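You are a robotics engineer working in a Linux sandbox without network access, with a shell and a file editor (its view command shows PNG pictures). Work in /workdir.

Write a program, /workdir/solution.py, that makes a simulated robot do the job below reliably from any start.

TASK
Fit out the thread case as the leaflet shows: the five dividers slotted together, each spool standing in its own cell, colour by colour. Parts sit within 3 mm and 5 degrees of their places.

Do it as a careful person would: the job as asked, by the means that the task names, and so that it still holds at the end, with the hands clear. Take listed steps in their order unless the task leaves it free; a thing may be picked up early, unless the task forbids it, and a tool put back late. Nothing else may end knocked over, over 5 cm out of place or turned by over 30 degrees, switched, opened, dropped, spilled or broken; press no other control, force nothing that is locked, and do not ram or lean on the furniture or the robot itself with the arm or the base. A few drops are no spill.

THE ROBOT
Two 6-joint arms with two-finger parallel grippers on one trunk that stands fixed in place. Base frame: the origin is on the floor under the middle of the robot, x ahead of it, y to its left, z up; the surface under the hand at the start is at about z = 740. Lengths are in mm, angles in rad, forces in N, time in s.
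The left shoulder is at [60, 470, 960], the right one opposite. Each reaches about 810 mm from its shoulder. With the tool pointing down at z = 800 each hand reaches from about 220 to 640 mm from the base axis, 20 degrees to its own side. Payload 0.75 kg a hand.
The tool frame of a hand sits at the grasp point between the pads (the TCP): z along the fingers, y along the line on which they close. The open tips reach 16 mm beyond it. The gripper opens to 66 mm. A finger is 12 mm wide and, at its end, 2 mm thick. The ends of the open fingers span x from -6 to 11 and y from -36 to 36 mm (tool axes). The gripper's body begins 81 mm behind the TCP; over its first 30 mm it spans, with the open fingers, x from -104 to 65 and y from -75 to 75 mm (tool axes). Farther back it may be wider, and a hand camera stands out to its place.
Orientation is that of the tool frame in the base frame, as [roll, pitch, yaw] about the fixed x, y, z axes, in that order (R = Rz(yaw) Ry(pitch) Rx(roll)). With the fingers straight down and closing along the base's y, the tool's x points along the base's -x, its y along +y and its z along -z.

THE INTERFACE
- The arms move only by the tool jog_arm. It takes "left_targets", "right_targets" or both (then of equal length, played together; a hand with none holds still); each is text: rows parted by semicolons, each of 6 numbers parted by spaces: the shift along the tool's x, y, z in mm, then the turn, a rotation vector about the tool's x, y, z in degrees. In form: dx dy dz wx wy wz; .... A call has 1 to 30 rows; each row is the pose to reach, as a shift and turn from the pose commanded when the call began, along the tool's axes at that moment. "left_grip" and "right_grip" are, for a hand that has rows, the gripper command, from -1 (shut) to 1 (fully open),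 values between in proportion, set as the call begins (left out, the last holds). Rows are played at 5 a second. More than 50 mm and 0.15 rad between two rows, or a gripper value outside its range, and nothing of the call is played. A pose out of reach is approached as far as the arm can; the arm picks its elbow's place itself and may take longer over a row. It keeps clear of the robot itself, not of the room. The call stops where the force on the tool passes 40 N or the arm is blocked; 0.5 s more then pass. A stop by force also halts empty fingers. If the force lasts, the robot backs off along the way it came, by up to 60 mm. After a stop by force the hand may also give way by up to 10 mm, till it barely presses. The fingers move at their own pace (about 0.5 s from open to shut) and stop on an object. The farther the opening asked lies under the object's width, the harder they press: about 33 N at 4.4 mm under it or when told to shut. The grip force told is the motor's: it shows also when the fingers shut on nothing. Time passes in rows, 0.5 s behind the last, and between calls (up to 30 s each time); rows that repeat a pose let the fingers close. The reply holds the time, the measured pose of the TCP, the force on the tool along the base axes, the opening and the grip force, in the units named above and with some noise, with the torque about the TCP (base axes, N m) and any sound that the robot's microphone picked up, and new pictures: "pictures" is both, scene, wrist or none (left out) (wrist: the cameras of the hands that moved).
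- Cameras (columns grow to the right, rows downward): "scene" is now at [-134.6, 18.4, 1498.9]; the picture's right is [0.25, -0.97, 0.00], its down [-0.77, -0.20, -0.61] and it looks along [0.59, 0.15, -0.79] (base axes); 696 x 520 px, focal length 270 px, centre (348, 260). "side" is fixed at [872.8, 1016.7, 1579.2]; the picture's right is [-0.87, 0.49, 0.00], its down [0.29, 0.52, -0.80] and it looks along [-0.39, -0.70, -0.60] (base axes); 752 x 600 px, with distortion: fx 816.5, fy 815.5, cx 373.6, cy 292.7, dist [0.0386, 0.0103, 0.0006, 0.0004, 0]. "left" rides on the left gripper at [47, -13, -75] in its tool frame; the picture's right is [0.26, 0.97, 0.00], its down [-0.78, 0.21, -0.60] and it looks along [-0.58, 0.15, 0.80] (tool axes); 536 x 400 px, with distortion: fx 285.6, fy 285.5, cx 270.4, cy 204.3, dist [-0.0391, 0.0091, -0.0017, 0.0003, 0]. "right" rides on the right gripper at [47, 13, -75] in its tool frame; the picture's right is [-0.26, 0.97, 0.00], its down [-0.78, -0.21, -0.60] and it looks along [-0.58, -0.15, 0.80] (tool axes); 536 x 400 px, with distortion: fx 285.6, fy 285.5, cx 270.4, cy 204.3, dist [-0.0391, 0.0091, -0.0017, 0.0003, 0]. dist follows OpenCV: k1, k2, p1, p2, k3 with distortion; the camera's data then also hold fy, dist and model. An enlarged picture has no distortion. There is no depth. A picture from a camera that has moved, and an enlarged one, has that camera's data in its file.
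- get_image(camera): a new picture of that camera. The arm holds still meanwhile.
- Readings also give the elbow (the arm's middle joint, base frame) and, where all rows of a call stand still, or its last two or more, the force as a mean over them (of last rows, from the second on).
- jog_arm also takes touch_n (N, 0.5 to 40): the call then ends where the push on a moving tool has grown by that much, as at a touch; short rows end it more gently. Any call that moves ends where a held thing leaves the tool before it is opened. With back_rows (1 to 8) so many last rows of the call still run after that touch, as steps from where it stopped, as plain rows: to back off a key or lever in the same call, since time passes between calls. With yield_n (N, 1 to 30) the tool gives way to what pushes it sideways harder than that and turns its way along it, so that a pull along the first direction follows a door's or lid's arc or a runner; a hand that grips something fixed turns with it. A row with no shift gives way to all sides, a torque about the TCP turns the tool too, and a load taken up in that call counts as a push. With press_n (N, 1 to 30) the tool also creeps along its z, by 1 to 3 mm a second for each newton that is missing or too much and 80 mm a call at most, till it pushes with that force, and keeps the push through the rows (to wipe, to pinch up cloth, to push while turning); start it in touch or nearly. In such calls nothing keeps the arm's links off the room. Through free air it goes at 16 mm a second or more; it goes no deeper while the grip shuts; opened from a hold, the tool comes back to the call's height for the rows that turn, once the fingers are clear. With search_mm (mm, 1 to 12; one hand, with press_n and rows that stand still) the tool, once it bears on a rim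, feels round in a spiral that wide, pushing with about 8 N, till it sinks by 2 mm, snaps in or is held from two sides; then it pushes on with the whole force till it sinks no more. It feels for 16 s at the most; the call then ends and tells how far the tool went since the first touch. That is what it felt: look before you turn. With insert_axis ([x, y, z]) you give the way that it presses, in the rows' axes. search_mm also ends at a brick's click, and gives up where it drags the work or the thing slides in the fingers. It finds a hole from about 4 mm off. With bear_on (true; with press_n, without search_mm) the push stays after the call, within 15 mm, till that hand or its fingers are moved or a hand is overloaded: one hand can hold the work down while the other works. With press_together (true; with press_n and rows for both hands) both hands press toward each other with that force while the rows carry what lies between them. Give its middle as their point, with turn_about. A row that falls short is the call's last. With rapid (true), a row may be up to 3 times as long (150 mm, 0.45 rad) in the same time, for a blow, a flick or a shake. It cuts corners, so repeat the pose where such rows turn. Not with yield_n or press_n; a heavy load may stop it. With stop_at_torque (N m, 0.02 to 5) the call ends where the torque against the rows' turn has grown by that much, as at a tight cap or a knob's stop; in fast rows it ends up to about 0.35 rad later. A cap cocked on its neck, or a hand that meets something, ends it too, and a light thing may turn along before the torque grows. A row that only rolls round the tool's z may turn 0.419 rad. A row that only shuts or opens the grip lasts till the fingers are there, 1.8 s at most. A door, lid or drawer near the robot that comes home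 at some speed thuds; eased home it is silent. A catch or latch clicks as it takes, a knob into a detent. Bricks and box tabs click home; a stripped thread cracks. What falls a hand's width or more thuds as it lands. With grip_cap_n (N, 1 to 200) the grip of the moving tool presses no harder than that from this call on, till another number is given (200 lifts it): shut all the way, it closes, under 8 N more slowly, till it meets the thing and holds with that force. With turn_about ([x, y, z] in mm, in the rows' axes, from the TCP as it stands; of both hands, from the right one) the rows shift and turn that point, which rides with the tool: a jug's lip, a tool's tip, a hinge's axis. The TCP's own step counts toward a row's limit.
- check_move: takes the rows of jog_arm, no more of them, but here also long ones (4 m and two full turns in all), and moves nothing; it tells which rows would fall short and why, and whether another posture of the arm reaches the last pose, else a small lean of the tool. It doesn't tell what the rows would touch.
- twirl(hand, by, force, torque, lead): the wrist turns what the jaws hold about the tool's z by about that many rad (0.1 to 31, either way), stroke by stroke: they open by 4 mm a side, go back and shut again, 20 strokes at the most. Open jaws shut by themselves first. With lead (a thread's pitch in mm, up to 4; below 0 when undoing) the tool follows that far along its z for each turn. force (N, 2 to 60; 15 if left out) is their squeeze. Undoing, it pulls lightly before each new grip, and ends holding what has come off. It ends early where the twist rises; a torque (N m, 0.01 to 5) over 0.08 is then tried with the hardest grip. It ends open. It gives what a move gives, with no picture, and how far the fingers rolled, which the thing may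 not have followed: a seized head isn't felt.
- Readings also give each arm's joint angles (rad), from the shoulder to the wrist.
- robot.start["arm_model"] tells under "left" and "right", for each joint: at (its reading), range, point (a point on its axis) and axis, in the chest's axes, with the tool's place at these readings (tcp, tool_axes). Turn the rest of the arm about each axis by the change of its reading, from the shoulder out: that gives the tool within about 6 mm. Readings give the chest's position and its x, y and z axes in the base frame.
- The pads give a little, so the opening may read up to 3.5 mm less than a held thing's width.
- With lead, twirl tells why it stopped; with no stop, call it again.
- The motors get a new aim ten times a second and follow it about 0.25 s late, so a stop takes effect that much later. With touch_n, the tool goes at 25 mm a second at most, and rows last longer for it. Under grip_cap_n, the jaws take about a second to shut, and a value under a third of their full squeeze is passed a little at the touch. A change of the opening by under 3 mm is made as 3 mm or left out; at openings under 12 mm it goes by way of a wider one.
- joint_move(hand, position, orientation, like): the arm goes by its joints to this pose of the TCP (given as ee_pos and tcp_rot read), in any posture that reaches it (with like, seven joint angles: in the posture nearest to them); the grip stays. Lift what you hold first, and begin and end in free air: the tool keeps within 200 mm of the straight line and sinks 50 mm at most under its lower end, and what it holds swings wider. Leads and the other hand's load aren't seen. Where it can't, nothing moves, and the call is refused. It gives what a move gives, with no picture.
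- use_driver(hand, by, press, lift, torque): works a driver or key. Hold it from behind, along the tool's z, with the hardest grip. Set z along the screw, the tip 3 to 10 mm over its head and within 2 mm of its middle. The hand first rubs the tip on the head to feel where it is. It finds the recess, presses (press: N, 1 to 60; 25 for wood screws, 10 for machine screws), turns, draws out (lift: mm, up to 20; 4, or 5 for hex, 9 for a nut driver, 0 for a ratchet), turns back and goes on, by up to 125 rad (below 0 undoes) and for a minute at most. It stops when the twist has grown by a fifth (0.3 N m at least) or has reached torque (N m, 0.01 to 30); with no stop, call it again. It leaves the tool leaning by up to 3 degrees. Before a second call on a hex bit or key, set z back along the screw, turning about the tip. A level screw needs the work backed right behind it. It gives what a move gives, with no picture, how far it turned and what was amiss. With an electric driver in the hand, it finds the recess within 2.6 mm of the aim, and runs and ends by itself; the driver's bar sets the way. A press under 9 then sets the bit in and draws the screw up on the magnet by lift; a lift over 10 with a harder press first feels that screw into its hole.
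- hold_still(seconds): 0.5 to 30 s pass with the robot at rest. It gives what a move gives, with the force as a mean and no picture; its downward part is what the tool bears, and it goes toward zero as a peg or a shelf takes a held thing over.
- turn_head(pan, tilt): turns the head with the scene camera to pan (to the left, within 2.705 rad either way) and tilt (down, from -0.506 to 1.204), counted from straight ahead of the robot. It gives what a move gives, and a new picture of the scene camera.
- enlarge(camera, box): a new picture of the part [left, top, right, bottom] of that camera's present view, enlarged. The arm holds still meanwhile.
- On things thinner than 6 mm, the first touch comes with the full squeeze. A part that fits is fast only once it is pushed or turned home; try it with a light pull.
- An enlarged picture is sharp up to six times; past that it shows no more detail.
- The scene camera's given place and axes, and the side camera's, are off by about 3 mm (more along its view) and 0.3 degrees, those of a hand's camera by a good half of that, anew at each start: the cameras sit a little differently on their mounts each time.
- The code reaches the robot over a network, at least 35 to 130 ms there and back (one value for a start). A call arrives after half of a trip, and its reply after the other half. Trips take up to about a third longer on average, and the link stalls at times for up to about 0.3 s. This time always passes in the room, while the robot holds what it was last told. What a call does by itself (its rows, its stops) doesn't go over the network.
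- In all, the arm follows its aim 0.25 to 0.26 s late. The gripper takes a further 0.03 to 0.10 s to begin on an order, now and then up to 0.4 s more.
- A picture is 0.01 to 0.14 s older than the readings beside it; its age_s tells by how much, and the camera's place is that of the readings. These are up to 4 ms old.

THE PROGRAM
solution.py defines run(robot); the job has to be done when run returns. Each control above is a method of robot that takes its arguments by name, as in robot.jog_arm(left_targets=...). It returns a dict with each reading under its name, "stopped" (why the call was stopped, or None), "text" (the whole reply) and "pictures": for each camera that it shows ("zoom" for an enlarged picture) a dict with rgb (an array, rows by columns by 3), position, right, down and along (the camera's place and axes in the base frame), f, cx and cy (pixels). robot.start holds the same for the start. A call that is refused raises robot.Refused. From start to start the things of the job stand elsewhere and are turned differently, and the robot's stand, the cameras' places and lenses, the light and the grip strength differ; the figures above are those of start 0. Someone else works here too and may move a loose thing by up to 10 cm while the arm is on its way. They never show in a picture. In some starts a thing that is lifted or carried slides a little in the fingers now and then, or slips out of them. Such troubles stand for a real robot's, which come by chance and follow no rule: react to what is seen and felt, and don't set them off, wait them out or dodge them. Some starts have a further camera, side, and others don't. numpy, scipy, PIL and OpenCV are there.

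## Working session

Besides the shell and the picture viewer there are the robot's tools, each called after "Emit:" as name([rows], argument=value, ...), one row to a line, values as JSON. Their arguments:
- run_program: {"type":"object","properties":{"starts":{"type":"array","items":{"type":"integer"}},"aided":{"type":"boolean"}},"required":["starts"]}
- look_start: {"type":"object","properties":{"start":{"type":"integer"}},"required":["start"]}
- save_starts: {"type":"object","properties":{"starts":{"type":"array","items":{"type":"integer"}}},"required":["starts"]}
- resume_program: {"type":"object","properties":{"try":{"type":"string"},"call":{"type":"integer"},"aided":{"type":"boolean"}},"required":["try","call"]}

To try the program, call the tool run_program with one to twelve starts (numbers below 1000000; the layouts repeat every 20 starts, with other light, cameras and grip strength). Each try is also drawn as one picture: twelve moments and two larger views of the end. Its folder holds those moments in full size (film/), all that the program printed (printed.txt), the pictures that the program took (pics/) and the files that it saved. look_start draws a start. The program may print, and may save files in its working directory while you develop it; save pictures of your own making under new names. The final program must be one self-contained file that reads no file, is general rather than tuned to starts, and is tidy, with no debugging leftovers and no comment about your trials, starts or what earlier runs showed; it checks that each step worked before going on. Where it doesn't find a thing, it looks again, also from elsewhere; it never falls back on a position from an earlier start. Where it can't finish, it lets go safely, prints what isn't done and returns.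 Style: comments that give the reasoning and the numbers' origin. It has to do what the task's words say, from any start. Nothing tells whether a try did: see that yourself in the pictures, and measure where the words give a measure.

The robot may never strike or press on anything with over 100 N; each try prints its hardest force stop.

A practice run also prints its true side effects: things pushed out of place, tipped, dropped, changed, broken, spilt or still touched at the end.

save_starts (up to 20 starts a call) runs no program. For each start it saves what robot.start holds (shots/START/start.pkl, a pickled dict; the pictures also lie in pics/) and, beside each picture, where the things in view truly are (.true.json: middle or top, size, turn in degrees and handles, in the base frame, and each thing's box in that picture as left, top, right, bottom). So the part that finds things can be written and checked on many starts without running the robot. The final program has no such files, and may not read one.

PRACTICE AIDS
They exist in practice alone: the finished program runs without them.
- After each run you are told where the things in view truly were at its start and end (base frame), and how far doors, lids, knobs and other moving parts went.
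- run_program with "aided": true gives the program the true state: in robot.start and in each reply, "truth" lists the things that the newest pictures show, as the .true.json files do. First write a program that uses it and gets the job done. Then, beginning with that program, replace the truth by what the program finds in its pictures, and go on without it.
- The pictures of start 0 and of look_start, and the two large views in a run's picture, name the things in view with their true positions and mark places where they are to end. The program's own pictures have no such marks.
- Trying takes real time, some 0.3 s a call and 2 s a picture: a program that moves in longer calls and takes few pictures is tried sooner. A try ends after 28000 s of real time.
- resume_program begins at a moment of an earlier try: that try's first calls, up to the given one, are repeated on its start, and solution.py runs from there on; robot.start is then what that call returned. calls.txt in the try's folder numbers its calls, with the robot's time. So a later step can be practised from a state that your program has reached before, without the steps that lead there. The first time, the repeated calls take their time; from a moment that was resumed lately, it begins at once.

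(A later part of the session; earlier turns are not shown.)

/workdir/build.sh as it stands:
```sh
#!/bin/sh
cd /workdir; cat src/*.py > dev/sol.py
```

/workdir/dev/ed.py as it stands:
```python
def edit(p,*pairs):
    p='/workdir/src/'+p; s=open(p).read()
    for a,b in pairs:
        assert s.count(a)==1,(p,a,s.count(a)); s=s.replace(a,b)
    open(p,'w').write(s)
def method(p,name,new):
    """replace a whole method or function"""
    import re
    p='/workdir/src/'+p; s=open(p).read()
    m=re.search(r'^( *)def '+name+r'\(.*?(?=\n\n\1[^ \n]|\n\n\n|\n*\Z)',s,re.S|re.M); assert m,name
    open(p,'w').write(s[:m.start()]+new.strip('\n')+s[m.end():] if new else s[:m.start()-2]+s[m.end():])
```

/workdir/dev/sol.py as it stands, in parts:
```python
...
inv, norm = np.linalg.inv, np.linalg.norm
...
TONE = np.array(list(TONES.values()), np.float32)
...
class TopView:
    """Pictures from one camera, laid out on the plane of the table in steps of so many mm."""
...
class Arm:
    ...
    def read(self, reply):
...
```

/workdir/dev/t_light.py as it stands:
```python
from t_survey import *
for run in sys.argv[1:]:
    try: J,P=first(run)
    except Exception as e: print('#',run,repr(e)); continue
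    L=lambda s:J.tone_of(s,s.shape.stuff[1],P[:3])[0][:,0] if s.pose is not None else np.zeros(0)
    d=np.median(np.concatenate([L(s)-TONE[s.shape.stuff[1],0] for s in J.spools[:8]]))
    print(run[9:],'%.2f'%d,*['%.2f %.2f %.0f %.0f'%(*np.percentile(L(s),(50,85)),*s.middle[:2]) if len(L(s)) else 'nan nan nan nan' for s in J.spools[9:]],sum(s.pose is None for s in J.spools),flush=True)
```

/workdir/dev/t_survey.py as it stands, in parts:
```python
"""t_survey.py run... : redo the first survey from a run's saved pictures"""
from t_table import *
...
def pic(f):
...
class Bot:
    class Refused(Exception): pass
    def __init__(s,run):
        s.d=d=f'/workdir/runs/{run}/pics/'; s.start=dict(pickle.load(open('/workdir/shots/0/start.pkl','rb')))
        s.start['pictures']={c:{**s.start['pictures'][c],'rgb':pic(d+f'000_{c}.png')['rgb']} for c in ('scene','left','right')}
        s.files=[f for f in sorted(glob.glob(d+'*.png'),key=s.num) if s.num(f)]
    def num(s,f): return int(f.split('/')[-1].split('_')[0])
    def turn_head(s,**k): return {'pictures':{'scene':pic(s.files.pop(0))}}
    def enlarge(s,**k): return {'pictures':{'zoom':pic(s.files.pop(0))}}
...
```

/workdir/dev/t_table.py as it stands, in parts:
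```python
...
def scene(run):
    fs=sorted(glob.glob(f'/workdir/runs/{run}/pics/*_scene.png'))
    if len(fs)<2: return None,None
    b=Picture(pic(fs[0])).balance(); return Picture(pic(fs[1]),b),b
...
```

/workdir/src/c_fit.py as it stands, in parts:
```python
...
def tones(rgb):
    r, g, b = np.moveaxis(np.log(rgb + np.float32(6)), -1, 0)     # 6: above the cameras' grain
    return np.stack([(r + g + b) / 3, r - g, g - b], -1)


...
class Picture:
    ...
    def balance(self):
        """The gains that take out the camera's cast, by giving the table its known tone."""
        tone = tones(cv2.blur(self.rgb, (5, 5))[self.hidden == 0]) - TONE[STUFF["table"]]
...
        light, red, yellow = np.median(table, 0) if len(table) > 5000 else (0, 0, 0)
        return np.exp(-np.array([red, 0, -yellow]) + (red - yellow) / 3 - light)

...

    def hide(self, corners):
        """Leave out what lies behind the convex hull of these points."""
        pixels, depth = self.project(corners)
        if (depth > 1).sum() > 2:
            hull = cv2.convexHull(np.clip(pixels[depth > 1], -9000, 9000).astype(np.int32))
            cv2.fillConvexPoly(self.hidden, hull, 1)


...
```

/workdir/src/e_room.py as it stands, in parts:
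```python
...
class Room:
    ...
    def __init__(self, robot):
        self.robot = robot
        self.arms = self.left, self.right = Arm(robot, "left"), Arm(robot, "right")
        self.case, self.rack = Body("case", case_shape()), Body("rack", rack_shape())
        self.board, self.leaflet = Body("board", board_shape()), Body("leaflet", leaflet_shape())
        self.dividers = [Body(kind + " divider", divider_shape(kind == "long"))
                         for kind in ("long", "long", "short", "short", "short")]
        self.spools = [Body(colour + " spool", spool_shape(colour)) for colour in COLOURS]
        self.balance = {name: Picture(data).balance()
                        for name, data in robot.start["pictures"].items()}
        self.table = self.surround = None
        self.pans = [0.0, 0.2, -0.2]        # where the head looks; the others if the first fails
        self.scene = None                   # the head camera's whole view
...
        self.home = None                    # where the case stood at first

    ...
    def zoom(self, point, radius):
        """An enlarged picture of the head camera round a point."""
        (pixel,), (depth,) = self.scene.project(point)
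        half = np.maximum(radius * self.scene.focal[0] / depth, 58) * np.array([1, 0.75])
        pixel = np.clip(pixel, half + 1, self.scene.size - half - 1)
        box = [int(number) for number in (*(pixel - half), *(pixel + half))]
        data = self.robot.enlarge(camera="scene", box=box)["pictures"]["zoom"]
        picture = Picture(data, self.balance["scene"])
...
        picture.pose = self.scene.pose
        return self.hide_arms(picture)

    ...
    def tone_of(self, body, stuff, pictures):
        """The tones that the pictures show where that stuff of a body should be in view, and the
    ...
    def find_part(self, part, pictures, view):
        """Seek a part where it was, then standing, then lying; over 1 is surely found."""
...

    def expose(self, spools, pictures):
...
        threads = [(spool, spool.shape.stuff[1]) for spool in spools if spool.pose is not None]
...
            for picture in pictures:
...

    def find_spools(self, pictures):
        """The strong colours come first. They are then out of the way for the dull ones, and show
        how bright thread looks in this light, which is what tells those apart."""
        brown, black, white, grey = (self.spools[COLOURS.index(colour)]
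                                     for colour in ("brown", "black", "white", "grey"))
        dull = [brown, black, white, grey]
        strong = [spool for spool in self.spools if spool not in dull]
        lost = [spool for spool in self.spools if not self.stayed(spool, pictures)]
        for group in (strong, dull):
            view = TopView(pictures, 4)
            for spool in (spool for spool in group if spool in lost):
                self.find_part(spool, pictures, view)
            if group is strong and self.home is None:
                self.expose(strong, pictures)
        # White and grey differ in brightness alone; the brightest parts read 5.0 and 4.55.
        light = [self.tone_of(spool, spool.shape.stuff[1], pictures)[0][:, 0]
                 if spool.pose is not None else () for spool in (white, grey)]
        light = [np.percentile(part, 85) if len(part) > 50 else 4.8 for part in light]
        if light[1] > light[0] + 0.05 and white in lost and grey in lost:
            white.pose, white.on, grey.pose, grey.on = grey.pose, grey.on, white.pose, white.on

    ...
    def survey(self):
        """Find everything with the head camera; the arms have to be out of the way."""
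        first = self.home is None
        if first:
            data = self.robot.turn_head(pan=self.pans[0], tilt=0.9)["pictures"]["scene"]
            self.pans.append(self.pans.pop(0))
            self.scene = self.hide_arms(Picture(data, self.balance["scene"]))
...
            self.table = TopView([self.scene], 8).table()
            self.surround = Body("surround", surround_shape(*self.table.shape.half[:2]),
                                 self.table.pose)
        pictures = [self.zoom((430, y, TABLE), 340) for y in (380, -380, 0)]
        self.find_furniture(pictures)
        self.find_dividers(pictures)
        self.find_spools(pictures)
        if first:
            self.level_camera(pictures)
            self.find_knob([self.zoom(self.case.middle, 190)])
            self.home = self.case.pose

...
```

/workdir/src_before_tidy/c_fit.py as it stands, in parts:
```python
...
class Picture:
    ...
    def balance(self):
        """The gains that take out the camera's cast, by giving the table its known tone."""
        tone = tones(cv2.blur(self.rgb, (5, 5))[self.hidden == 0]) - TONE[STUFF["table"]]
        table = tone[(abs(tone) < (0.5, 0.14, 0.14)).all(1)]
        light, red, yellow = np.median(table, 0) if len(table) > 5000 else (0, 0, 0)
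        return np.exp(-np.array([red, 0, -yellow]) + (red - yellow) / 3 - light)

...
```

```bash
cd /workdir/dev; grep -n "\.rgb\|colours(" ../src/*.py | cut -c1-140; python3 - <<'E'
from ed import *
method('e_room.py','expose','''    def expose(self, spools, pictures):
        """Find the curve for the head camera's pictures that gives spools their known tones."""
        threads = [(spool, spool.shape.stuff[1]) for spool in spools if spool.pose is not None]
        pairs = [(np.median(tone, 0), TONE[stuff]) for spool, stuff in threads
                 if len(tone := self.tone_of(spool, stuff, pictures)[0])]
        if len(pairs) > 3:
            seen, known = np.swapaxes(pairs, 0, 1)
            contrast = norm(known[:, 1:].std(0)) / norm(seen[:, 1:].std(0))
            self.curve = contrast, np.median(known[:, 0] - contrast * seen[:, 0])
            for picture in pictures:
                picture.develop(*self.curve)
''')
edit('e_room.py',('''        self.scene = None                   # the head camera's whole view
''','''        self.scene = None                   # the head camera's whole view
        self.curve = None                   # the contrast and the lift that its pictures need
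'''),('''        picture.pose = self.scene.pose
''','''        picture.develop(*self.curve)
        picture.pose = self.scene.pose
'''),('''            self.table = TopView([self.scene], 8).table()
''','''            self.curve = 1, 0
            self.table = TopView([self.scene], 8).table()
'''))
edit('c_fit.py',('''        table = tone[(abs(tone) < (0.5, 0.14, 0.14)).all(1)]
''','''        bright = np.percentile(tone[:, 0], 90)          # 0.1 to 0.6 if it is well exposed
        near = abs(tone - (bright - np.clip(bright, 0.1, 0.6), 0, 0)) < (0.5, 0.14, 0.14)
        table = tone[near.all(1)]
'''),('''    def hide(self, corners):
''','''    def develop(self, contrast, lift):
        """Multiply all tones by contrast, and then make them lighter by lift."""
        self.rgb = np.float32(np.exp(lift) * (self.rgb + 6) ** contrast - 6)

    def hide(self, corners):
'''))
s=open('t_survey.py').read().replace("class Bot:","""import t_table
GAMMA,GAIN=(float(os.environ.get(k,1)) for k in ('GAMMA','GAIN'))
def pic(f):
    d=t_table.pic(f); d['rgb']=np.clip(255*GAIN*(d['rgb']/255)**GAMMA,0,255).round(); return d
class Bot:"""); open('t_survey.py','w').write(s)
E
cd ..; ./build.sh; awk 'length>100' src/*.py; cd dev; python3 t_survey.py 025_start519 020_start319
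```

```text
../src/c_fit.py:25:        self.rgb = np.asarray(data["rgb"], np.float32) * np.float32(balance)
../src/c_fit.py:26:        self.size = np.array(self.rgb.shape[1::-1])
../src/c_fit.py:32:        self.hidden = np.zeros(self.rgb.shape[:2], np.uint8)      # where the robot is in the way
../src/c_fit.py:53:    def colours(self, pixels):
../src/c_fit.py:54:        return cv2.remap(self.rgb, pixels.astype(np.float32), None, cv2.INTER_LINEAR,
../src/c_fit.py:59:        tone = tones(cv2.blur(self.rgb, (5, 5))[self.hidden == 0]) - TONE[STUFF["table"]]
../src/c_fit.py:136:        rgb = sum(self.picture.colours(line + k * aside) for k in (-1, 0, 1)) / 3
../src/c_gfind.py:18:            tone = tones(cv2.GaussianBlur(picture.rgb, None, 1))
../src/e_room.py:125:            seen.append(tones(picture.colours(pixels[None])[0, own]))
../src/e_room.py:267:            picture.rgb *= gain
519 white 380,-181 5.05 grey  244,-249 4.57 black 406,-325 3.78
319 white 379,-181 5.10 grey  243,-249 4.55 black 405,-325 3.75
```

```bash
cd /workdir/dev; cat > cmp_light.py <<'E'
import numpy as np,sys
O={int(r[0]):r for r in np.loadtxt('light_old.txt')}; O[519]=O[319]
A=np.loadtxt(sys.argv[1],ndmin=2); print(len(A),*['%s %.2f-%.2f'%(n,np.nanmin(A[:,c]),np.nanmax(A[:,c])) for n,c in (('white',3),('grey',7),('black',11))])
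c=[4,5,8,9,12,13]
for r in A:
    o=O[int(r[0])]
    if r[-1]!=o[-1] or not np.allclose(r[c],o[c],atol=6,equal_nan=True): print(int(r[0]),r[c+[14]],o[c+[14]])
E
R=($(ls ../runs | grep -E '^0(18|19|20|21|22|23|25)')); n=${#R[@]}; timeout 570 python3 t_light.py ${R[@]:0:n/2} > /tmp/l1.txt & timeout 570 python3 t_light.py ${R[@]:n/2} > /tmp/l2.txt; wait; cat /tmp/l1.txt /tmp/l2.txt > /tmp/l.txt; grep '#' /tmp/l.txt; python3 cmp_light.py /tmp/l.txt
```

```text
60 white 4.99-5.24 grey 4.41-4.73 black 3.53-3.78
```

```bash
cd /workdir/dev; R=$(ls ../runs | grep -E '^0(19|20)'); GAMMA=1.6 timeout 280 python3 t_light.py $R > /tmp/g1.txt & GAMMA=0.7 timeout 280 python3 t_light.py $R > /tmp/g2.txt; wait; for f in g1 g2; do grep '#' /tmp/$f.txt | cut -c1-100; python3 cmp_light.py /tmp/$f.txt; done
```

```text
# 019_start303 Trouble('the leaflet is not to be seen')
# 019_start309 Trouble('the case is not to be seen')
# 020_start310 Trouble('the rack is not to be seen')
# 020_start313 Trouble('the rack is not to be seen')
# 020_start316 Trouble('the case is not to be seen')
15 white 5.08-5.29 grey 4.48-4.73 black 3.61-3.74
301 [ 432. -134.  296. -201.  436. -294.    1.] [ 432. -133.  296. -201.  435. -294.    0.]
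304 [  nan   nan  398. -348.  535. -416.    4.] [ 534. -280.  399. -348.  535. -416.    0.]
305 [ 438. -183.  303. -252.  448. -348.    1.] [ 438. -183.  302. -252.  447. -347.    0.]
307 [ 440. -303.  231. -437.  422. -504.    1.] [ 440. -301.   nan   nan  421. -502.    2.]
308 [ 482. -283.  337. -342.  482. -419.    1.] [ 482. -283.  337. -342.  482. -419.    0.]
314 [ 487. -286.  351. -354.  488. -511.    1.] [ 487. -285.  351. -354.  489. -511.    0.]
315 [ 431. -241.  293. -307.  420. -369.    1.] [ 431. -241.  293. -307.  419. -369.    0.]
317 [ 377. -235.  241. -304.  378. -371.    2.] [ 377. -235.  241. -304.  378. -371.    0.]
20 white 4.97-5.20 grey 4.43-4.71 black 3.60-3.75
300 [ 432. -184.  296. -253.  432. -320.    2.] [ 432. -184.  296. -253.  432. -321.    0.]
301 [ 432. -133.  296. -201.  435. -294.    1.] [ 432. -133.  296. -201.  435. -294.    0.]
302 [ 479. -133.  347. -208.  487. -269.    1.] [ 479. -133.  347. -209.  487. -269.    0.]
304 [ 534. -280.  399. -348.  535. -416.    1.] [ 534. -280.  399. -348.  535. -416.    0.]
305 [ 438. -183.  302. -252.  447. -347.    2.] [ 438. -183.  302. -252.  447. -347.    0.]
306 [ 376. -183.  251. -270.  395. -318.    2.] [ 375. -183.  251. -270.  395. -318.    0.]
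308 [ 482. -283.  337. -342.  482. -419.    1.] [ 482. -283.  337. -342.  482. -419.    0.]
311 [ 433. -187.  290. -263.  448. -323.    2.] [ 433. -187.  290. -263.  448. -323.    0.]
312 [ 481. -126.  350. -203.  490. -261.    2.] [ 481. -126.  350. -203.  490. -262.    0.]
315 [ 431. -241.  293. -307.  420. -369.    1.] [ 431. -241.  293. -307.  419. -369.    0.]
316 [ 387. -235.  247. -297.  377. -455.    1.] [ 386. -235.  247. -297.  377. -455.    0.]
317 [ 377. -235.  241. -304.  378. -371.    1.] [ 377. -235.  241. -304.  378. -371.    0.]
318 [ 433. -186.  262. -216.  459. -328.    1.] [ 433. -186.  262. -216.  459. -328.    0.]
319 [ 379. -181.  243. -249.  405. -325.    2.] [ 379. -181.  243. -249.  405. -325.    0.]
```

```bash
cd /workdir/dev; python3 - <<'E'
from ed import *
edit('e_room.py',('''        for group in (strong, dull):
            view = TopView(pictures, 4)
            for spool in (spool for spool in group if spool in lost):
                self.find_part(spool, pictures, view)
            if group is strong and self.home is None:
                self.expose(strong, pictures)
''','''
        def seek(spools):
            view = TopView(pictures, 4)
            for spool in spools:
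                self.find_part(spool, pictures, view)

        if self.home is None:
            seek(strong)
            self.expose(strong, pictures)
        seek(spool for spool in strong + dull if spool in lost)
'''))
E
cd ..; ./build.sh; cd dev;  R=$(ls ../runs | grep -E '^0(19|20)'); GAMMA=1.35 timeout 400 python3 t_light.py $R > /tmp/g1.txt & GAMMA=0.7 timeout 400 python3 t_light.py $R > /tmp/g2.txt; wait; for f in g1 g2; do grep '#' /tmp/$f.txt | cut -c1-100; python3 cmp_light.py /tmp/$f.txt; done
```

```text
# 019_start309 Trouble('the leaflet is not to be seen')
# 020_start313 Trouble('the leaflet is not to be seen')
# 020_start316 Trouble('the board is not to be seen')
17 white 5.04-5.18 grey 4.47-4.69 black 3.60-3.75
20 white 4.97-5.20 grey 4.43-4.71 black 3.60-3.75
312 [ 481. -126.  350. -203.  490. -262.    1.] [ 481. -126.  350. -203.  490. -262.    0.]
```

Emit:
save_starts(starts=[1020,1021,1022,1023,1024,1025,1026,1027,1028,1029,1030,1031,1032,1033,1034,1035,1036,1037,1038,1039])

```text
shots/1020: start.pkl, pics/000_scene.true.json, pics/000_right.true.json, pics/000_left.true.json, pics/000_side.true.json
shots/1021: start.pkl, pics/000_scene.true.json, pics/000_right.true.json, pics/000_left.true.json, pics/000_side.true.json
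shots/1022: start.pkl, pics/000_scene.true.json, pics/000_right.true.json, pics/000_left.true.json, pics/000_side.true.json
shots/1023: start.pkl, pics/000_scene.true.json, pics/000_right.true.json, pics/000_left.true.json, pics/000_side.true.json
shots/1024: start.pkl, pics/000_scene.true.json, pics/000_right.true.json, pics/000_left.true.json, pics/000_side.true.json
shots/1025: start.pkl, pics/000_scene.true.json, pics/000_right.true.json, pics/000_left.true.json, pics/000_side.true.json
shots/1026: start.pkl, pics/000_scene.true.json, pics/000_right.true.json, pics/000_left.true.json, pics/000_side.true.json
shots/1027: start.pkl, pics/000_scene.true.json, pics/000_right.true.json, pics/000_left.true.json, pics/000_side.true.json
shots/1028: start.pkl, pics/000_scene.true.json, pics/000_right.true.json, pics/000_left.true.json, pics/000_side.true.json
shots/1029: start.pkl, pics/000_scene.true.json, pics/000_right.true.json, pics/000_left.true.json, pics/000_side.true.json
shots/1030: start.pkl, pics/000_scene.true.json, pics/000_right.true.json, pics/000_left.true.json, pics/000_side.true.json
shots/1031: start.pkl, pics/000_scene.true.json, pics/000_right.true.json, pics/000_left.true.json, pics/000_side.true.json
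shots/1032: start.pkl, pics/000_scene.true.json, pics/000_right.true.json, pics/000_left.true.json, pics/000_side.true.json
shots/1033: start.pkl, pics/000_scene.true.json, pics/000_right.true.json, pics/000_left.true.json, pics/000_side.true.json
shots/1034: start.pkl, pics/000_scene.true.json, pics/000_right.true.json, pics/000_left.true.json, pics/000_side.true.json
shots/1035: start.pkl, pics/000_scene.true.json, pics/000_right.true.json, pics/000_left.true.json, pics/000_side.true.json
shots/1036: start.pkl, pics/000_scene.true.json, pics/000_right.true.json, pics/000_left.true.json, pics/000_side.true.json
shots/1037: start.pkl, pics/000_scene.true.json, pics/000_right.true.json, pics/000_left.true.json, pics/000_side.true.json
shots/1038: start.pkl, pics/000_scene.true.json, pics/000_right.true.json, pics/000_left.true.json, pics/000_side.true.json
shots/1039: start.pkl, pics/000_scene.true.json, pics/000_right.true.json, pics/000_left.true.json, pics/000_side.true.json
```

Emit:
save_starts(starts=[1040,1041,1042,1043,1044,1045,1046,1047,1048,1049,1050,1051,1052,1053,1054,1055,1056,1057,1058,1059])

```text
shots/1040: start.pkl, pics/000_scene.true.json, pics/000_right.true.json, pics/000_left.true.json, pics/000_side.true.json
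shots/1041: start.pkl, pics/000_scene.true.json, pics/000_right.true.json, pics/000_left.true.json, pics/000_side.true.json
shots/1042: start.pkl, pics/000_scene.true.json, pics/000_right.true.json, pics/000_left.true.json, pics/000_side.true.json
shots/1043: start.pkl, pics/000_scene.true.json, pics/000_right.true.json, pics/000_left.true.json, pics/000_side.true.json
shots/1044: start.pkl, pics/000_scene.true.json, pics/000_right.true.json, pics/000_left.true.json, pics/000_side.true.json
shots/1045: start.pkl, pics/000_scene.true.json, pics/000_right.true.json, pics/000_left.true.json, pics/000_side.true.json
shots/1046: start.pkl, pics/000_scene.true.json, pics/000_right.true.json, pics/000_left.true.json, pics/000_side.true.json
shots/1047: start.pkl, pics/000_scene.true.json, pics/000_right.true.json, pics/000_left.true.json, pics/000_side.true.json
shots/1048: start.pkl, pics/000_scene.true.json, pics/000_right.true.json, pics/000_left.true.json, pics/000_side.true.json
shots/1049: start.pkl, pics/000_scene.true.json, pics/000_right.true.json, pics/000_left.true.json, pics/000_side.true.json
shots/1050: start.pkl, pics/000_scene.true.json, pics/000_right.true.json, pics/000_left.true.json, pics/000_side.true.json
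shots/1051: start.pkl, pics/000_scene.true.json, pics/000_right.true.json, pics/000_left.true.json, pics/000_side.true.json
shots/1052: start.pkl, pics/000_scene.true.json, pics/000_right.true.json, pics/000_left.true.json, pics/000_side.true.json
shots/1053: start.pkl, pics/000_scene.true.json, pics/000_right.true.json, pics/000_left.true.json, pics/000_side.true.json
shots/1054: start.pkl, pics/000_scene.true.json, pics/000_right.true.json, pics/000_left.true.json, pics/000_side.true.json
shots/1055: start.pkl, pics/000_scene.true.json, pics/000_right.true.json, pics/000_left.true.json, pics/000_side.true.json
shots/1056: start.pkl, pics/000_scene.true.json, pics/000_right.true.json, pics/000_left.true.json, pics/000_side.true.json
shots/1057: start.pkl, pics/000_scene.true.json, pics/000_right.true.json, pics/000_left.true.json, pics/000_side.true.json
shots/1058: start.pkl, pics/000_scene.true.json, pics/000_right.true.json, pics/000_left.true.json, pics/000_side.true.json
shots/1059: start.pkl, pics/000_scene.true.json, pics/000_right.true.json, pics/000_left.true.json, pics/000_side.true.json
```

```bash
cd /workdir; ls shots | head -70; wc -l src/*.py
```

```text
0
1
10
1020
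1021
1022
1023
1024
1025
1026
1027
1028
1029
1030
1031
1032
1033
1034
1035
1036
1037
1038
1039
1040
1041
1042
1043
1044
1045
1046
1047
1048
1049
1050
1051
1052
1053
1054
1055
1056
1057
1058
1059
11
12
13
14
15
16
17
18
19
2
3
4
5
6
7
8
9
    76 src/a_head.py
   243 src/b_shapes.py
   266 src/c_fit.py
   102 src/c_gfind.py
   274 src/d_arm.py
   398 src/e_room.py
   214 src/f_moves.py
   313 src/g_job.py
   269 src/h_job.py
  2155 total
```

```bash
cd /workdir; cat src/e_room.py
```

```text
# ---------------------------------------------------------------------------------------------
# The room: where everything is believed to be, and the looks that keep that true.
# ---------------------------------------------------------------------------------------------

# The leaflet's steps 4 to 6: the rows from the back to the knob, each from left to right.
COLOURS = ("red", "orange", "yellow", "green", "teal", "blue", "purple", "pink",
           "brown", "white", "grey", "black")
# Where the parts belong, in the case's frame and in the leaflet's order.
SLOTS = ([shift(0, y, RIM - 15) for y in LONG_AT]
         + [shift(x, 0, RIM - 15) @ turn(Z * np.pi / 2) for x in SHORT_AT])
CELLS = [shift(PITCH * (k % 4 - 1.5), PITCH * (1 - k // 4), FLOOR) for k in range(12)]
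# Shares of an outline that are found: shade can take a third of a true one, and clutter can
# supply a third of a false one.
SURE, DOUBTFUL = 0.62, 0.4


def turns(step, start=0, stop=180):
    return [turn(Z * angle * DEG) for angle in np.arange(start, stop, step)]


def slanted(half, forward, height, slant, aside=(0, 0)):
    """A divider in its slot's frame, placed by the lower corner of its leading (+x) end: that is
    moved forward, and up to a height over the rim; slant is how much higher the other corner is,
    and aside moves each of the two sideways."""
    return (shift(half + forward, aside[0], 15 + height)
            @ turn(np.array([0, slant, aside[0] - aside[1]]) / (2 * half)) @ shift(-half, 0, 15))


FALLEN = 0.2                        # a part that leans by more (rad) does not stand
# The ways in which a part can rest on a level top, in the groups in which they are tried.
SPOOL_RESTS = ([np.eye(4)], turns(22.5) @ LYING)
DIVIDER_RESTS = ([], turns(6) @ shift(z=15),
                 [yaw @ shift(z=height) @ turn(X * roll * DEG)
                  for yaw in turns(6) for roll, height in ((90, 2), (45, 12), (-45, 12))])


class Room:
    """What is believed of the table, and the looking that this rests on."""

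    def __init__(self, robot):
        self.robot = robot
        self.arms = self.left, self.right = Arm(robot, "left"), Arm(robot, "right")
        self.case, self.rack = Body("case", case_shape()), Body("rack", rack_shape())
        self.board, self.leaflet = Body("board", board_shape()), Body("leaflet", leaflet_shape())
        self.dividers = [Body(kind + " divider", divider_shape(kind == "long"))
                         for kind in ("long", "long", "short", "short", "short")]
        self.spools = [Body(colour + " spool", spool_shape(colour)) for colour in COLOURS]
        self.balance = {name: Picture(data).balance()
                        for name, data in robot.start["pictures"].items()}
        self.table = self.surround = None
        self.pans = [0.0, 0.2, -0.2]        # where the head looks; the others if the first fails
        self.scene = None                   # the head camera's whole view
        self.curve = None                   # the contrast and the lift that its pictures need
        self.home = None                    # where the case stood at first

    @property
    def parts(self):
        """The things found so far whose shapes are known well enough to measure by."""
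        return [body for body in (self.case, self.rack, self.board, *self.dividers, *self.spools)
                if body.pose is not None]

    @property
    def bodies(self):
        """All that may be in the way of a hand or of a line of sight."""
        return self.parts + [body for body in (DECK, self.surround, self.leaflet)
                             if body and body.pose is not None]

    def nearest(self, point):
        return min(self.arms, key=lambda arm: norm(arm.root[:3, 3] - point))

    def with_load(self, body):
        return [body] + [other for other in self.bodies if other.on is body]

    def put(self, body, pose):
        """Give a body a new pose; what it carries goes along."""
        for other in self.with_load(body)[1:]:
            other.pose = pose @ inv(body.pose) @ other.pose
        body.pose = pose

    def ground(self, point):
        """What lies under a point; None for the bare table."""
        return next((body for body in (self.case, self.rack, self.board)
                     if body.distance([*point[:2], TABLE + 6])[0] < 0), None)

    # ----- Pictures

    def hide_arms(self, picture, own=None):
        """Mask out the arms, with a margin; own is the one whose camera took the picture."""
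        cube = np.array(list(itertools.product((-1, 1), repeat=3)))
        for arm in self.arms:
            pieces = hand_pieces(arm.side, arm.width).reshape(-1, 8, 1, 3)
            for piece in pieces[:6] + 1.5 * cube if arm is own else pieces + 3 * cube:
                picture.hide(carry(arm.pose, piece.reshape(-1, 3)))
            joints = carry(arm.root, chain(arm.q + arm.bend(arm.q))[2])
            for link in () if arm is own else (joints[1:3], joints[2:4]):
                picture.hide((link[:, None] + 42 * cube).reshape(-1, 3))
        return picture

    def zoom(self, point, radius):
        """An enlarged picture of the head camera round a point."""
        (pixel,), (depth,) = self.scene.project(point)
        half = np.maximum(radius * self.scene.focal[0] / depth, 58) * np.array([1, 0.75])
        pixel = np.clip(pixel, half + 1, self.scene.size - half - 1)
        box = [int(number) for number in (*(pixel - half), *(pixel + half))]
        data = self.robot.enlarge(camera="scene", box=box)["pictures"]["zoom"]
        picture = Picture(data, self.balance["scene"])
        picture.develop(*self.curve)
        picture.pose = self.scene.pose
        return self.hide_arms(picture)

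    def snap(self, arm):
        """A picture of the hand's camera; the row that stands still lets the arm come to rest."""
        data = arm.follow([arm.goal], push=arm.push, pictures="wrist")["pictures"][arm.side]
        picture = Picture(data, self.balance[arm.side])
        picture.pose = arm.pose @ arm.mount
        return self.hide_arms(picture, arm)

    def tone_of(self, body, stuff, pictures):
        """The tones that the pictures show where that stuff of a body should be in view, and the
        stuffs that would be seen there without the body."""
        seen, behind, points = [], [], carry(body.pose, body.shape.inside(stuff))
        others = [other for other in self.bodies if other is not body]
        for picture in pictures:
            eye, pixels = picture.pose[:3, 3], picture.project(points)[0]
            _, met, face = cast([body] + others, eye, unit(points - eye))
            own = (met == stuff) & (face < 100) & picture.shows(pixels)
            seen.append(tones(picture.colours(pixels[None])[0, own]))
            behind.append(cast(others, eye, unit(points[own] - eye))[1])
        return np.vstack(seen), np.concatenate(behind)

    # ----- Finding things

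    def test(self, body, pictures, reach, few=1):
        """Fit a body, with its load, near where it is put, and tell how well that fits. It counts
        for less if it rests on so few points that they may fit by chance."""
        looks = [(picture, self.with_load(body)) for picture in pictures]
        share, count = Fit(looks, self.bodies, [self.play(body, reach / 2.4)], reach, 6).support()
        return share * min(1, count / few)

    def plausible(self, body, pictures):
        """Whether a part, as it is put, has the right colour and is not inside something else."""
        others, birch = [other for other in self.bodies if other is not body], STUFF["birch"]
        if body in self.dividers:
            points = carry(body.pose, body.shape.inside(birch))
            room = np.min([points[:, 2] - TABLE] + [other.distance(points) for other in others], 0)
            tone, behind = self.tone_of(body, birch, pictures)
            votes = np.sign(likeness(tone, birch) - likeness(tone, behind))
            return (room < -1.5).mean() < 0.1 and votes.sum() > 0.2 * len(votes)
        if body not in self.spools:
            return True
        axis = carry(body.pose, np.outer((17, 30, 43), Z))
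        tone, _ = self.tone_of(body, body.shape.stuff[1], pictures)
        if not len(tone) or any(other.distance(axis).min() < 11 for other in others):
            return False
        seen = min((*COLOURS, "oak", "birch"),
                   key=lambda name: norm((np.median(tone, 0) - TONES[name]) / (0.3, 0.07, 0.1)))
        names = {seen, COLOURS[self.spools.index(body)]}
        return len(names) == 1 or names == {"white", "grey"}

    def choose(self, body, poses, pictures, reach, enough=SURE):
        """Put the body at the pose that fits best, if any does, and tell how well."""
        before, best = body.pose, (0, body.pose)
        for pose in poses:
            self.put(body, pose)
            share = self.test(body, pictures, reach, 80 if body in self.dividers else 20)
            if share > max(best[0], DOUBTFUL * enough / SURE) and self.plausible(body, pictures):
                best = (share, body.pose)
            if best[0] > enough + 0.2:
                break
        if best[1] is None:
            body.pose = None
        else:
            self.put(body, best[1])
        return best[0]

    def find_furniture(self, pictures):
        """The case, the rack, the leaflet and the board: where they were, or else anywhere."""
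        view = TopView(pictures, 8)
        for body, rests, enough in ((self.case, turns(10), SURE), (self.rack, turns(10), 0.5),
                                    (self.leaflet, turns(4, -40, 41) @ LEANING, 0.35),
                                    (self.board, turns(10), 0.5)):
            before = body.pose
            if before is not None and self.choose(body, [before], pictures, 6, enough * 1.2):
                continue
            others = [other for other in self.bodies if other not in self.with_load(body)]
            guesses = view.guesses(body.shape, rests, others, self.table, 9)
            if not self.choose(body, guesses, pictures, 20, enough):
                raise Trouble(f"the {body.name} is not to be seen")
            if before is not None and before[:3, 0] @ body.pose[:3, 0] < 0:
                self.put(body, body.pose @ HALF_TURN)
            elif before is None and body is self.rack:      # its two bars are not evenly placed
                self.choose(body, body.pose @ BOTH_WAYS, pictures, 4, 0.7)

    def resting(self, part, guesses, eye):
        """Set each guess down, along the line of sight, on whatever it could rest on there. The
        highest comes first, since a lower one may fit only because much of it is hidden."""
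        levels = [(self.case, height) for height in (FLOOR + 50, RIM, FLOOR)]   # 50: on spools
        levels += [(self.rack, COMB), (self.rack, PLANK), (self.board, PLANK), (None, 0)]
        for guess in guesses:
            middle, margin = carry(guess, part.shape.middle), part.shape.radius / 6
            for base, height in levels:
                way = (eye - middle) * height / (eye - middle)[2]
                if base in [self.ground(middle + way + margin * aside) for aside in (X, -X, Y, -Y)]:
                    yield shift(*way) @ guess
                    if lean(guess) > FALLEN:
                        yield shift(*way) @ part.upended(guess)

    def stayed(self, body, pictures):
        """Whether a body is where it was, for all that the pictures can tell."""
        if body.pose is None or body.slot is not None or body.on in self.arms:
            return body.pose is not None
        if sum(Edges(picture, body, self.bodies, 3, 5).count for picture in pictures) < 12:
            return True
        pose, middle = body.pose, body.middle
        same = self.test(body, pictures, 3) > 0.5 and norm(body.middle - middle) < 3
        body.pose = pose
        return same

    def haunts(self, divider):
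        """Where a lost divider may well be: back in the rack, or more or less down in its slot."""
        half = divider.shape.half[0]
        sunk = [np.eye(4), shift(z=15), *BOTH_WAYS @ slanted(half, -8, -22, 23)]
        for one, y, slot in zip(self.dividers, RACK_AT, SLOTS):
            if one.name == divider.name:
                yield self.rack.pose @ shift(0, y, PLANK + 15)
                yield from self.case.pose @ slot @ sunk

    def find_part(self, part, pictures, view):
        """Seek a part where it was, then standing, then lying; over 1 is surely found."""
        others = [body for body in self.bodies if body is not part]
        part.on, likely = None, () if part in self.spools else self.haunts(part)
        enough = SURE if part in self.spools else 0.8       # straight edges often fit by chance
        for rests in SPOOL_RESTS if part in self.spools else DIVIDER_RESTS:
            guesses = view.guesses(part.shape, rests, others, self.table, 12)
            poses = [] if part.pose is None else [part.pose]
            poses += [*likely, *self.resting(part, guesses, view.eye)]
            part.pose, likely = None, ()
            share = self.choose(part, poses, pictures, 8, enough)
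            if share and lean(part.pose) > FALLEN:          # upended, it fits nearly as well
                fits = [(self.choose(part, [pose], pictures, 8, enough), part.pose)
                        for pose in (part.pose, part.upended(part.pose))]
                share, part.pose = max(fits, key=by_score)
            if share > enough and lean(part.pose) < FALLEN:
                break
        if share and part in self.spools:
            part.on = self.ground(part.middle)
        elif share:
            x, y, z = carry(inv(self.rack.pose), part.middle)
            if lean(part.pose) < FALLEN and abs(x) < 25 and abs(y) < 75 and abs(z - PLANK - 15) < 4:
                part.pose, part.on = self.rack.pose @ shift(x, y, PLANK + 15), self.rack
        return share / enough

    def find_load(self, arm):
        """Find a part in the hand anew; it may have swung round between the pads."""
        pictures = [self.snap(arm), self.zoom(arm.held.middle, 180)]
        swings = [turn(Y * angle * DEG) for angle in sorted(range(-90, 91, 10), key=abs)]
        share = self.choose(arm.held, arm.pose @ swings @ arm.hold, pictures, 8)
        arm.hold = inv(arm.pose) @ arm.held.pose
        return share > 0

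    def expose(self, spools, pictures):
        """Find the curve for the head camera's pictures that gives spools their known tones."""
        threads = [(spool, spool.shape.stuff[1]) for spool in spools if spool.pose is not None]
        pairs = [(np.median(tone, 0), TONE[stuff]) for spool, stuff in threads
                 if len(tone := self.tone_of(spool, stuff, pictures)[0])]
        if len(pairs) > 3:
            seen, known = np.swapaxes(pairs, 0, 1)
            contrast = norm(known[:, 1:].std(0)) / norm(seen[:, 1:].std(0))
            self.curve = contrast, np.median(known[:, 0] - contrast * seen[:, 0])
            for picture in pictures:
                picture.develop(*self.curve)

    def find_spools(self, pictures):
        """The strong colours come first. They are then out of the way for the dull ones, and show
        how bright thread looks in this light, which is what tells those apart."""
        brown, black, white, grey = (self.spools[COLOURS.index(colour)]
                                     for colour in ("brown", "black", "white", "grey"))
        dull = [brown, black, white, grey]
        strong = [spool for spool in self.spools if spool not in dull]
        lost = [spool for spool in self.spools if not self.stayed(spool, pictures)]

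        def seek(spools):
            view = TopView(pictures, 4)
            for spool in spools:
                self.find_part(spool, pictures, view)

        if self.home is None:
            seek(strong)
            self.expose(strong, pictures)
        seek(spool for spool in strong + dull if spool in lost)
        # White and grey differ in brightness alone; the brightest parts read 5.0 and 4.55.
        light = [self.tone_of(spool, spool.shape.stuff[1], pictures)[0][:, 0]
                 if spool.pose is not None else () for spool in (white, grey)]
        light = [np.percentile(part, 85) if len(part) > 50 else 4.8 for part in light]
        if light[1] > light[0] + 0.05 and white in lost and grey in lost:
            white.pose, white.on, grey.pose, grey.on = grey.pose, grey.on, white.pose, white.on

    def level_camera(self, pictures):
        """The parts' known sizes tell the head camera's true height and tilt."""
        freedoms = [leeway([self.scene, *pictures], (0, 0, 6), (0.7, 0.7, 0))]
        freedoms += [sliding([body], 15, 1) for body in self.parts]
        for _ in range(2):
            Fit([(picture, self.parts) for picture in pictures], self.bodies, freedoms, 3)

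    def find_knob(self, pictures):
        """The case looks the same both ways round but for its knob, which is far yellower than
        anything it may be seen against."""
        yellow = []
        for _ in range(2):
            tone, _ = self.tone_of(self.case, STUFF["brass"], pictures)
            yellow.append((tone[:, 2] > 0.75).sum() / (len(tone) + 10))
            self.case.pose = self.case.pose @ HALF_TURN
        if yellow[1] > yellow[0]:
            self.case.pose = self.case.pose @ HALF_TURN

    def find_dividers(self, pictures):
        for divider, y in zip(self.dividers, RACK_AT):
            if divider.pose is None:
                divider.pose, divider.on = self.rack.pose @ shift(0, y, PLANK + 15), self.rack
        for divider in self.dividers:
            if not self.stayed(divider, pictures):
                self.find_part(divider, pictures, TopView(pictures, 6))

    def survey(self):
        """Find everything with the head camera; the arms have to be out of the way."""
        first = self.home is None
        if first:
            data = self.robot.turn_head(pan=self.pans[0], tilt=0.9)["pictures"]["scene"]
            self.pans.append(self.pans.pop(0))
            self.scene = self.hide_arms(Picture(data, self.balance["scene"]))
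            self.curve = 1, 0
            self.table = TopView([self.scene], 8).table()
            self.surround = Body("surround", surround_shape(*self.table.shape.half[:2]),
                                 self.table.pose)
        pictures = [self.zoom((430, y, TABLE), 340) for y in (380, -380, 0)]
        self.find_furniture(pictures)
        self.find_dividers(pictures)
        self.find_spools(pictures)
        if first:
            self.level_camera(pictures)
            self.find_knob([self.zoom(self.case.middle, 190)])
            self.home = self.case.pose

    def play(self, body, scale):
        """How a body may have shifted since it was last measured."""
        axes = body.pose[:3, :3]
        if body.on in self.arms:        # the pads fix it crosswise, but it can slide between them
            return leeway([body], (1.2 * scale, 0.1, 1.2 * scale), (0.3, 2 * scale, 0.2),
                          body.on.pose[:3, :3])
        if body.slot is not None:
            return leeway([body], (0.3, 0.3, 0), (0.7, 0, 0.1), axes)
        if body in self.dividers and body.on is self.rack:
            return leeway([body], (scale, 0.4, 0), (1, 0, 0.2), axes)
        if body in self.dividers:
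            return leeway([body], scale, np.multiply(scale, (3, 1, 1)), axes)
        if body in self.spools and lean(body.pose) > FALLEN:
            return leeway([body], *np.multiply(scale, [(1.5, 1.5, 0.6), (1.5, 1.5, 4)]))
        return sliding(self.with_load(body), 1.2 * scale, 130 * scale / body.shape.radius)

    def look(self, arm, *wanted, wide=False, at=None):
        """Measure the hand, its load and the things round it, by its camera and the head's. The
        wanted bodies have to be found; in doubt, or if wide, they are sought farther afield too."""
        wrist = self.snap(arm)
        head = self.zoom(wanted[0].middle if wanted else at, 180)
        parts = self.parts
        for body in parts:
            body.pose = body.pose if body.slot is None else self.case.pose @ body.slot
        things, fits = [wrist, *parts], []
        before = [thing.pose for thing in things]
        for scale in (1, 5):
            hand, slopes = arm.freedom([wrist, arm.held] if arm.held else [wrist])
            freedoms = [hand, *(self.play(one, scale if one in wanted else 0.4) for one in parts)]
            reach = 4 * scale + 1.5 * norm(hand.basis * np.c_[[1, 1, 1, 100, 100, 100]])
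            fit = Fit([(wrist, parts), (head, parts)], self.bodies, freedoms, reach, int(reach / 3))
            shares = [(fit.support(body, credit=10)[0], body.name) for body in wanted]
            shares.append((fit.support(picture=wrist, credit=10)[0], arm.side + " hand"))
            share, name = min(shares)
            fits.append((fit.support()[1] - 2 * scale, share, name, hand, arm.doubt,
                         [thing.pose for thing in things]))
            for thing, pose in zip(things, before):
                thing.pose = pose
            if share > SURE and not wide:
                break
            if fit.support(picture=wrist)[0] < SURE and scale == 1:
                arm.forget()
        _, share, name, hand, arm.doubt, poses = max(fits, key=by_score)
        if share > DOUBTFUL:
            for thing, pose in zip(things, poses):
                thing.pose = pose
            if arm.held:
                arm.hold = arm.mount @ inv(wrist.pose) @ arm.held.pose
            arm.learn(hand, slopes)
        elif wanted:
            wanted[0].missed += 1
            raise Trouble(f"the {name} is not where it was expected")
        return [wrist, head]
```

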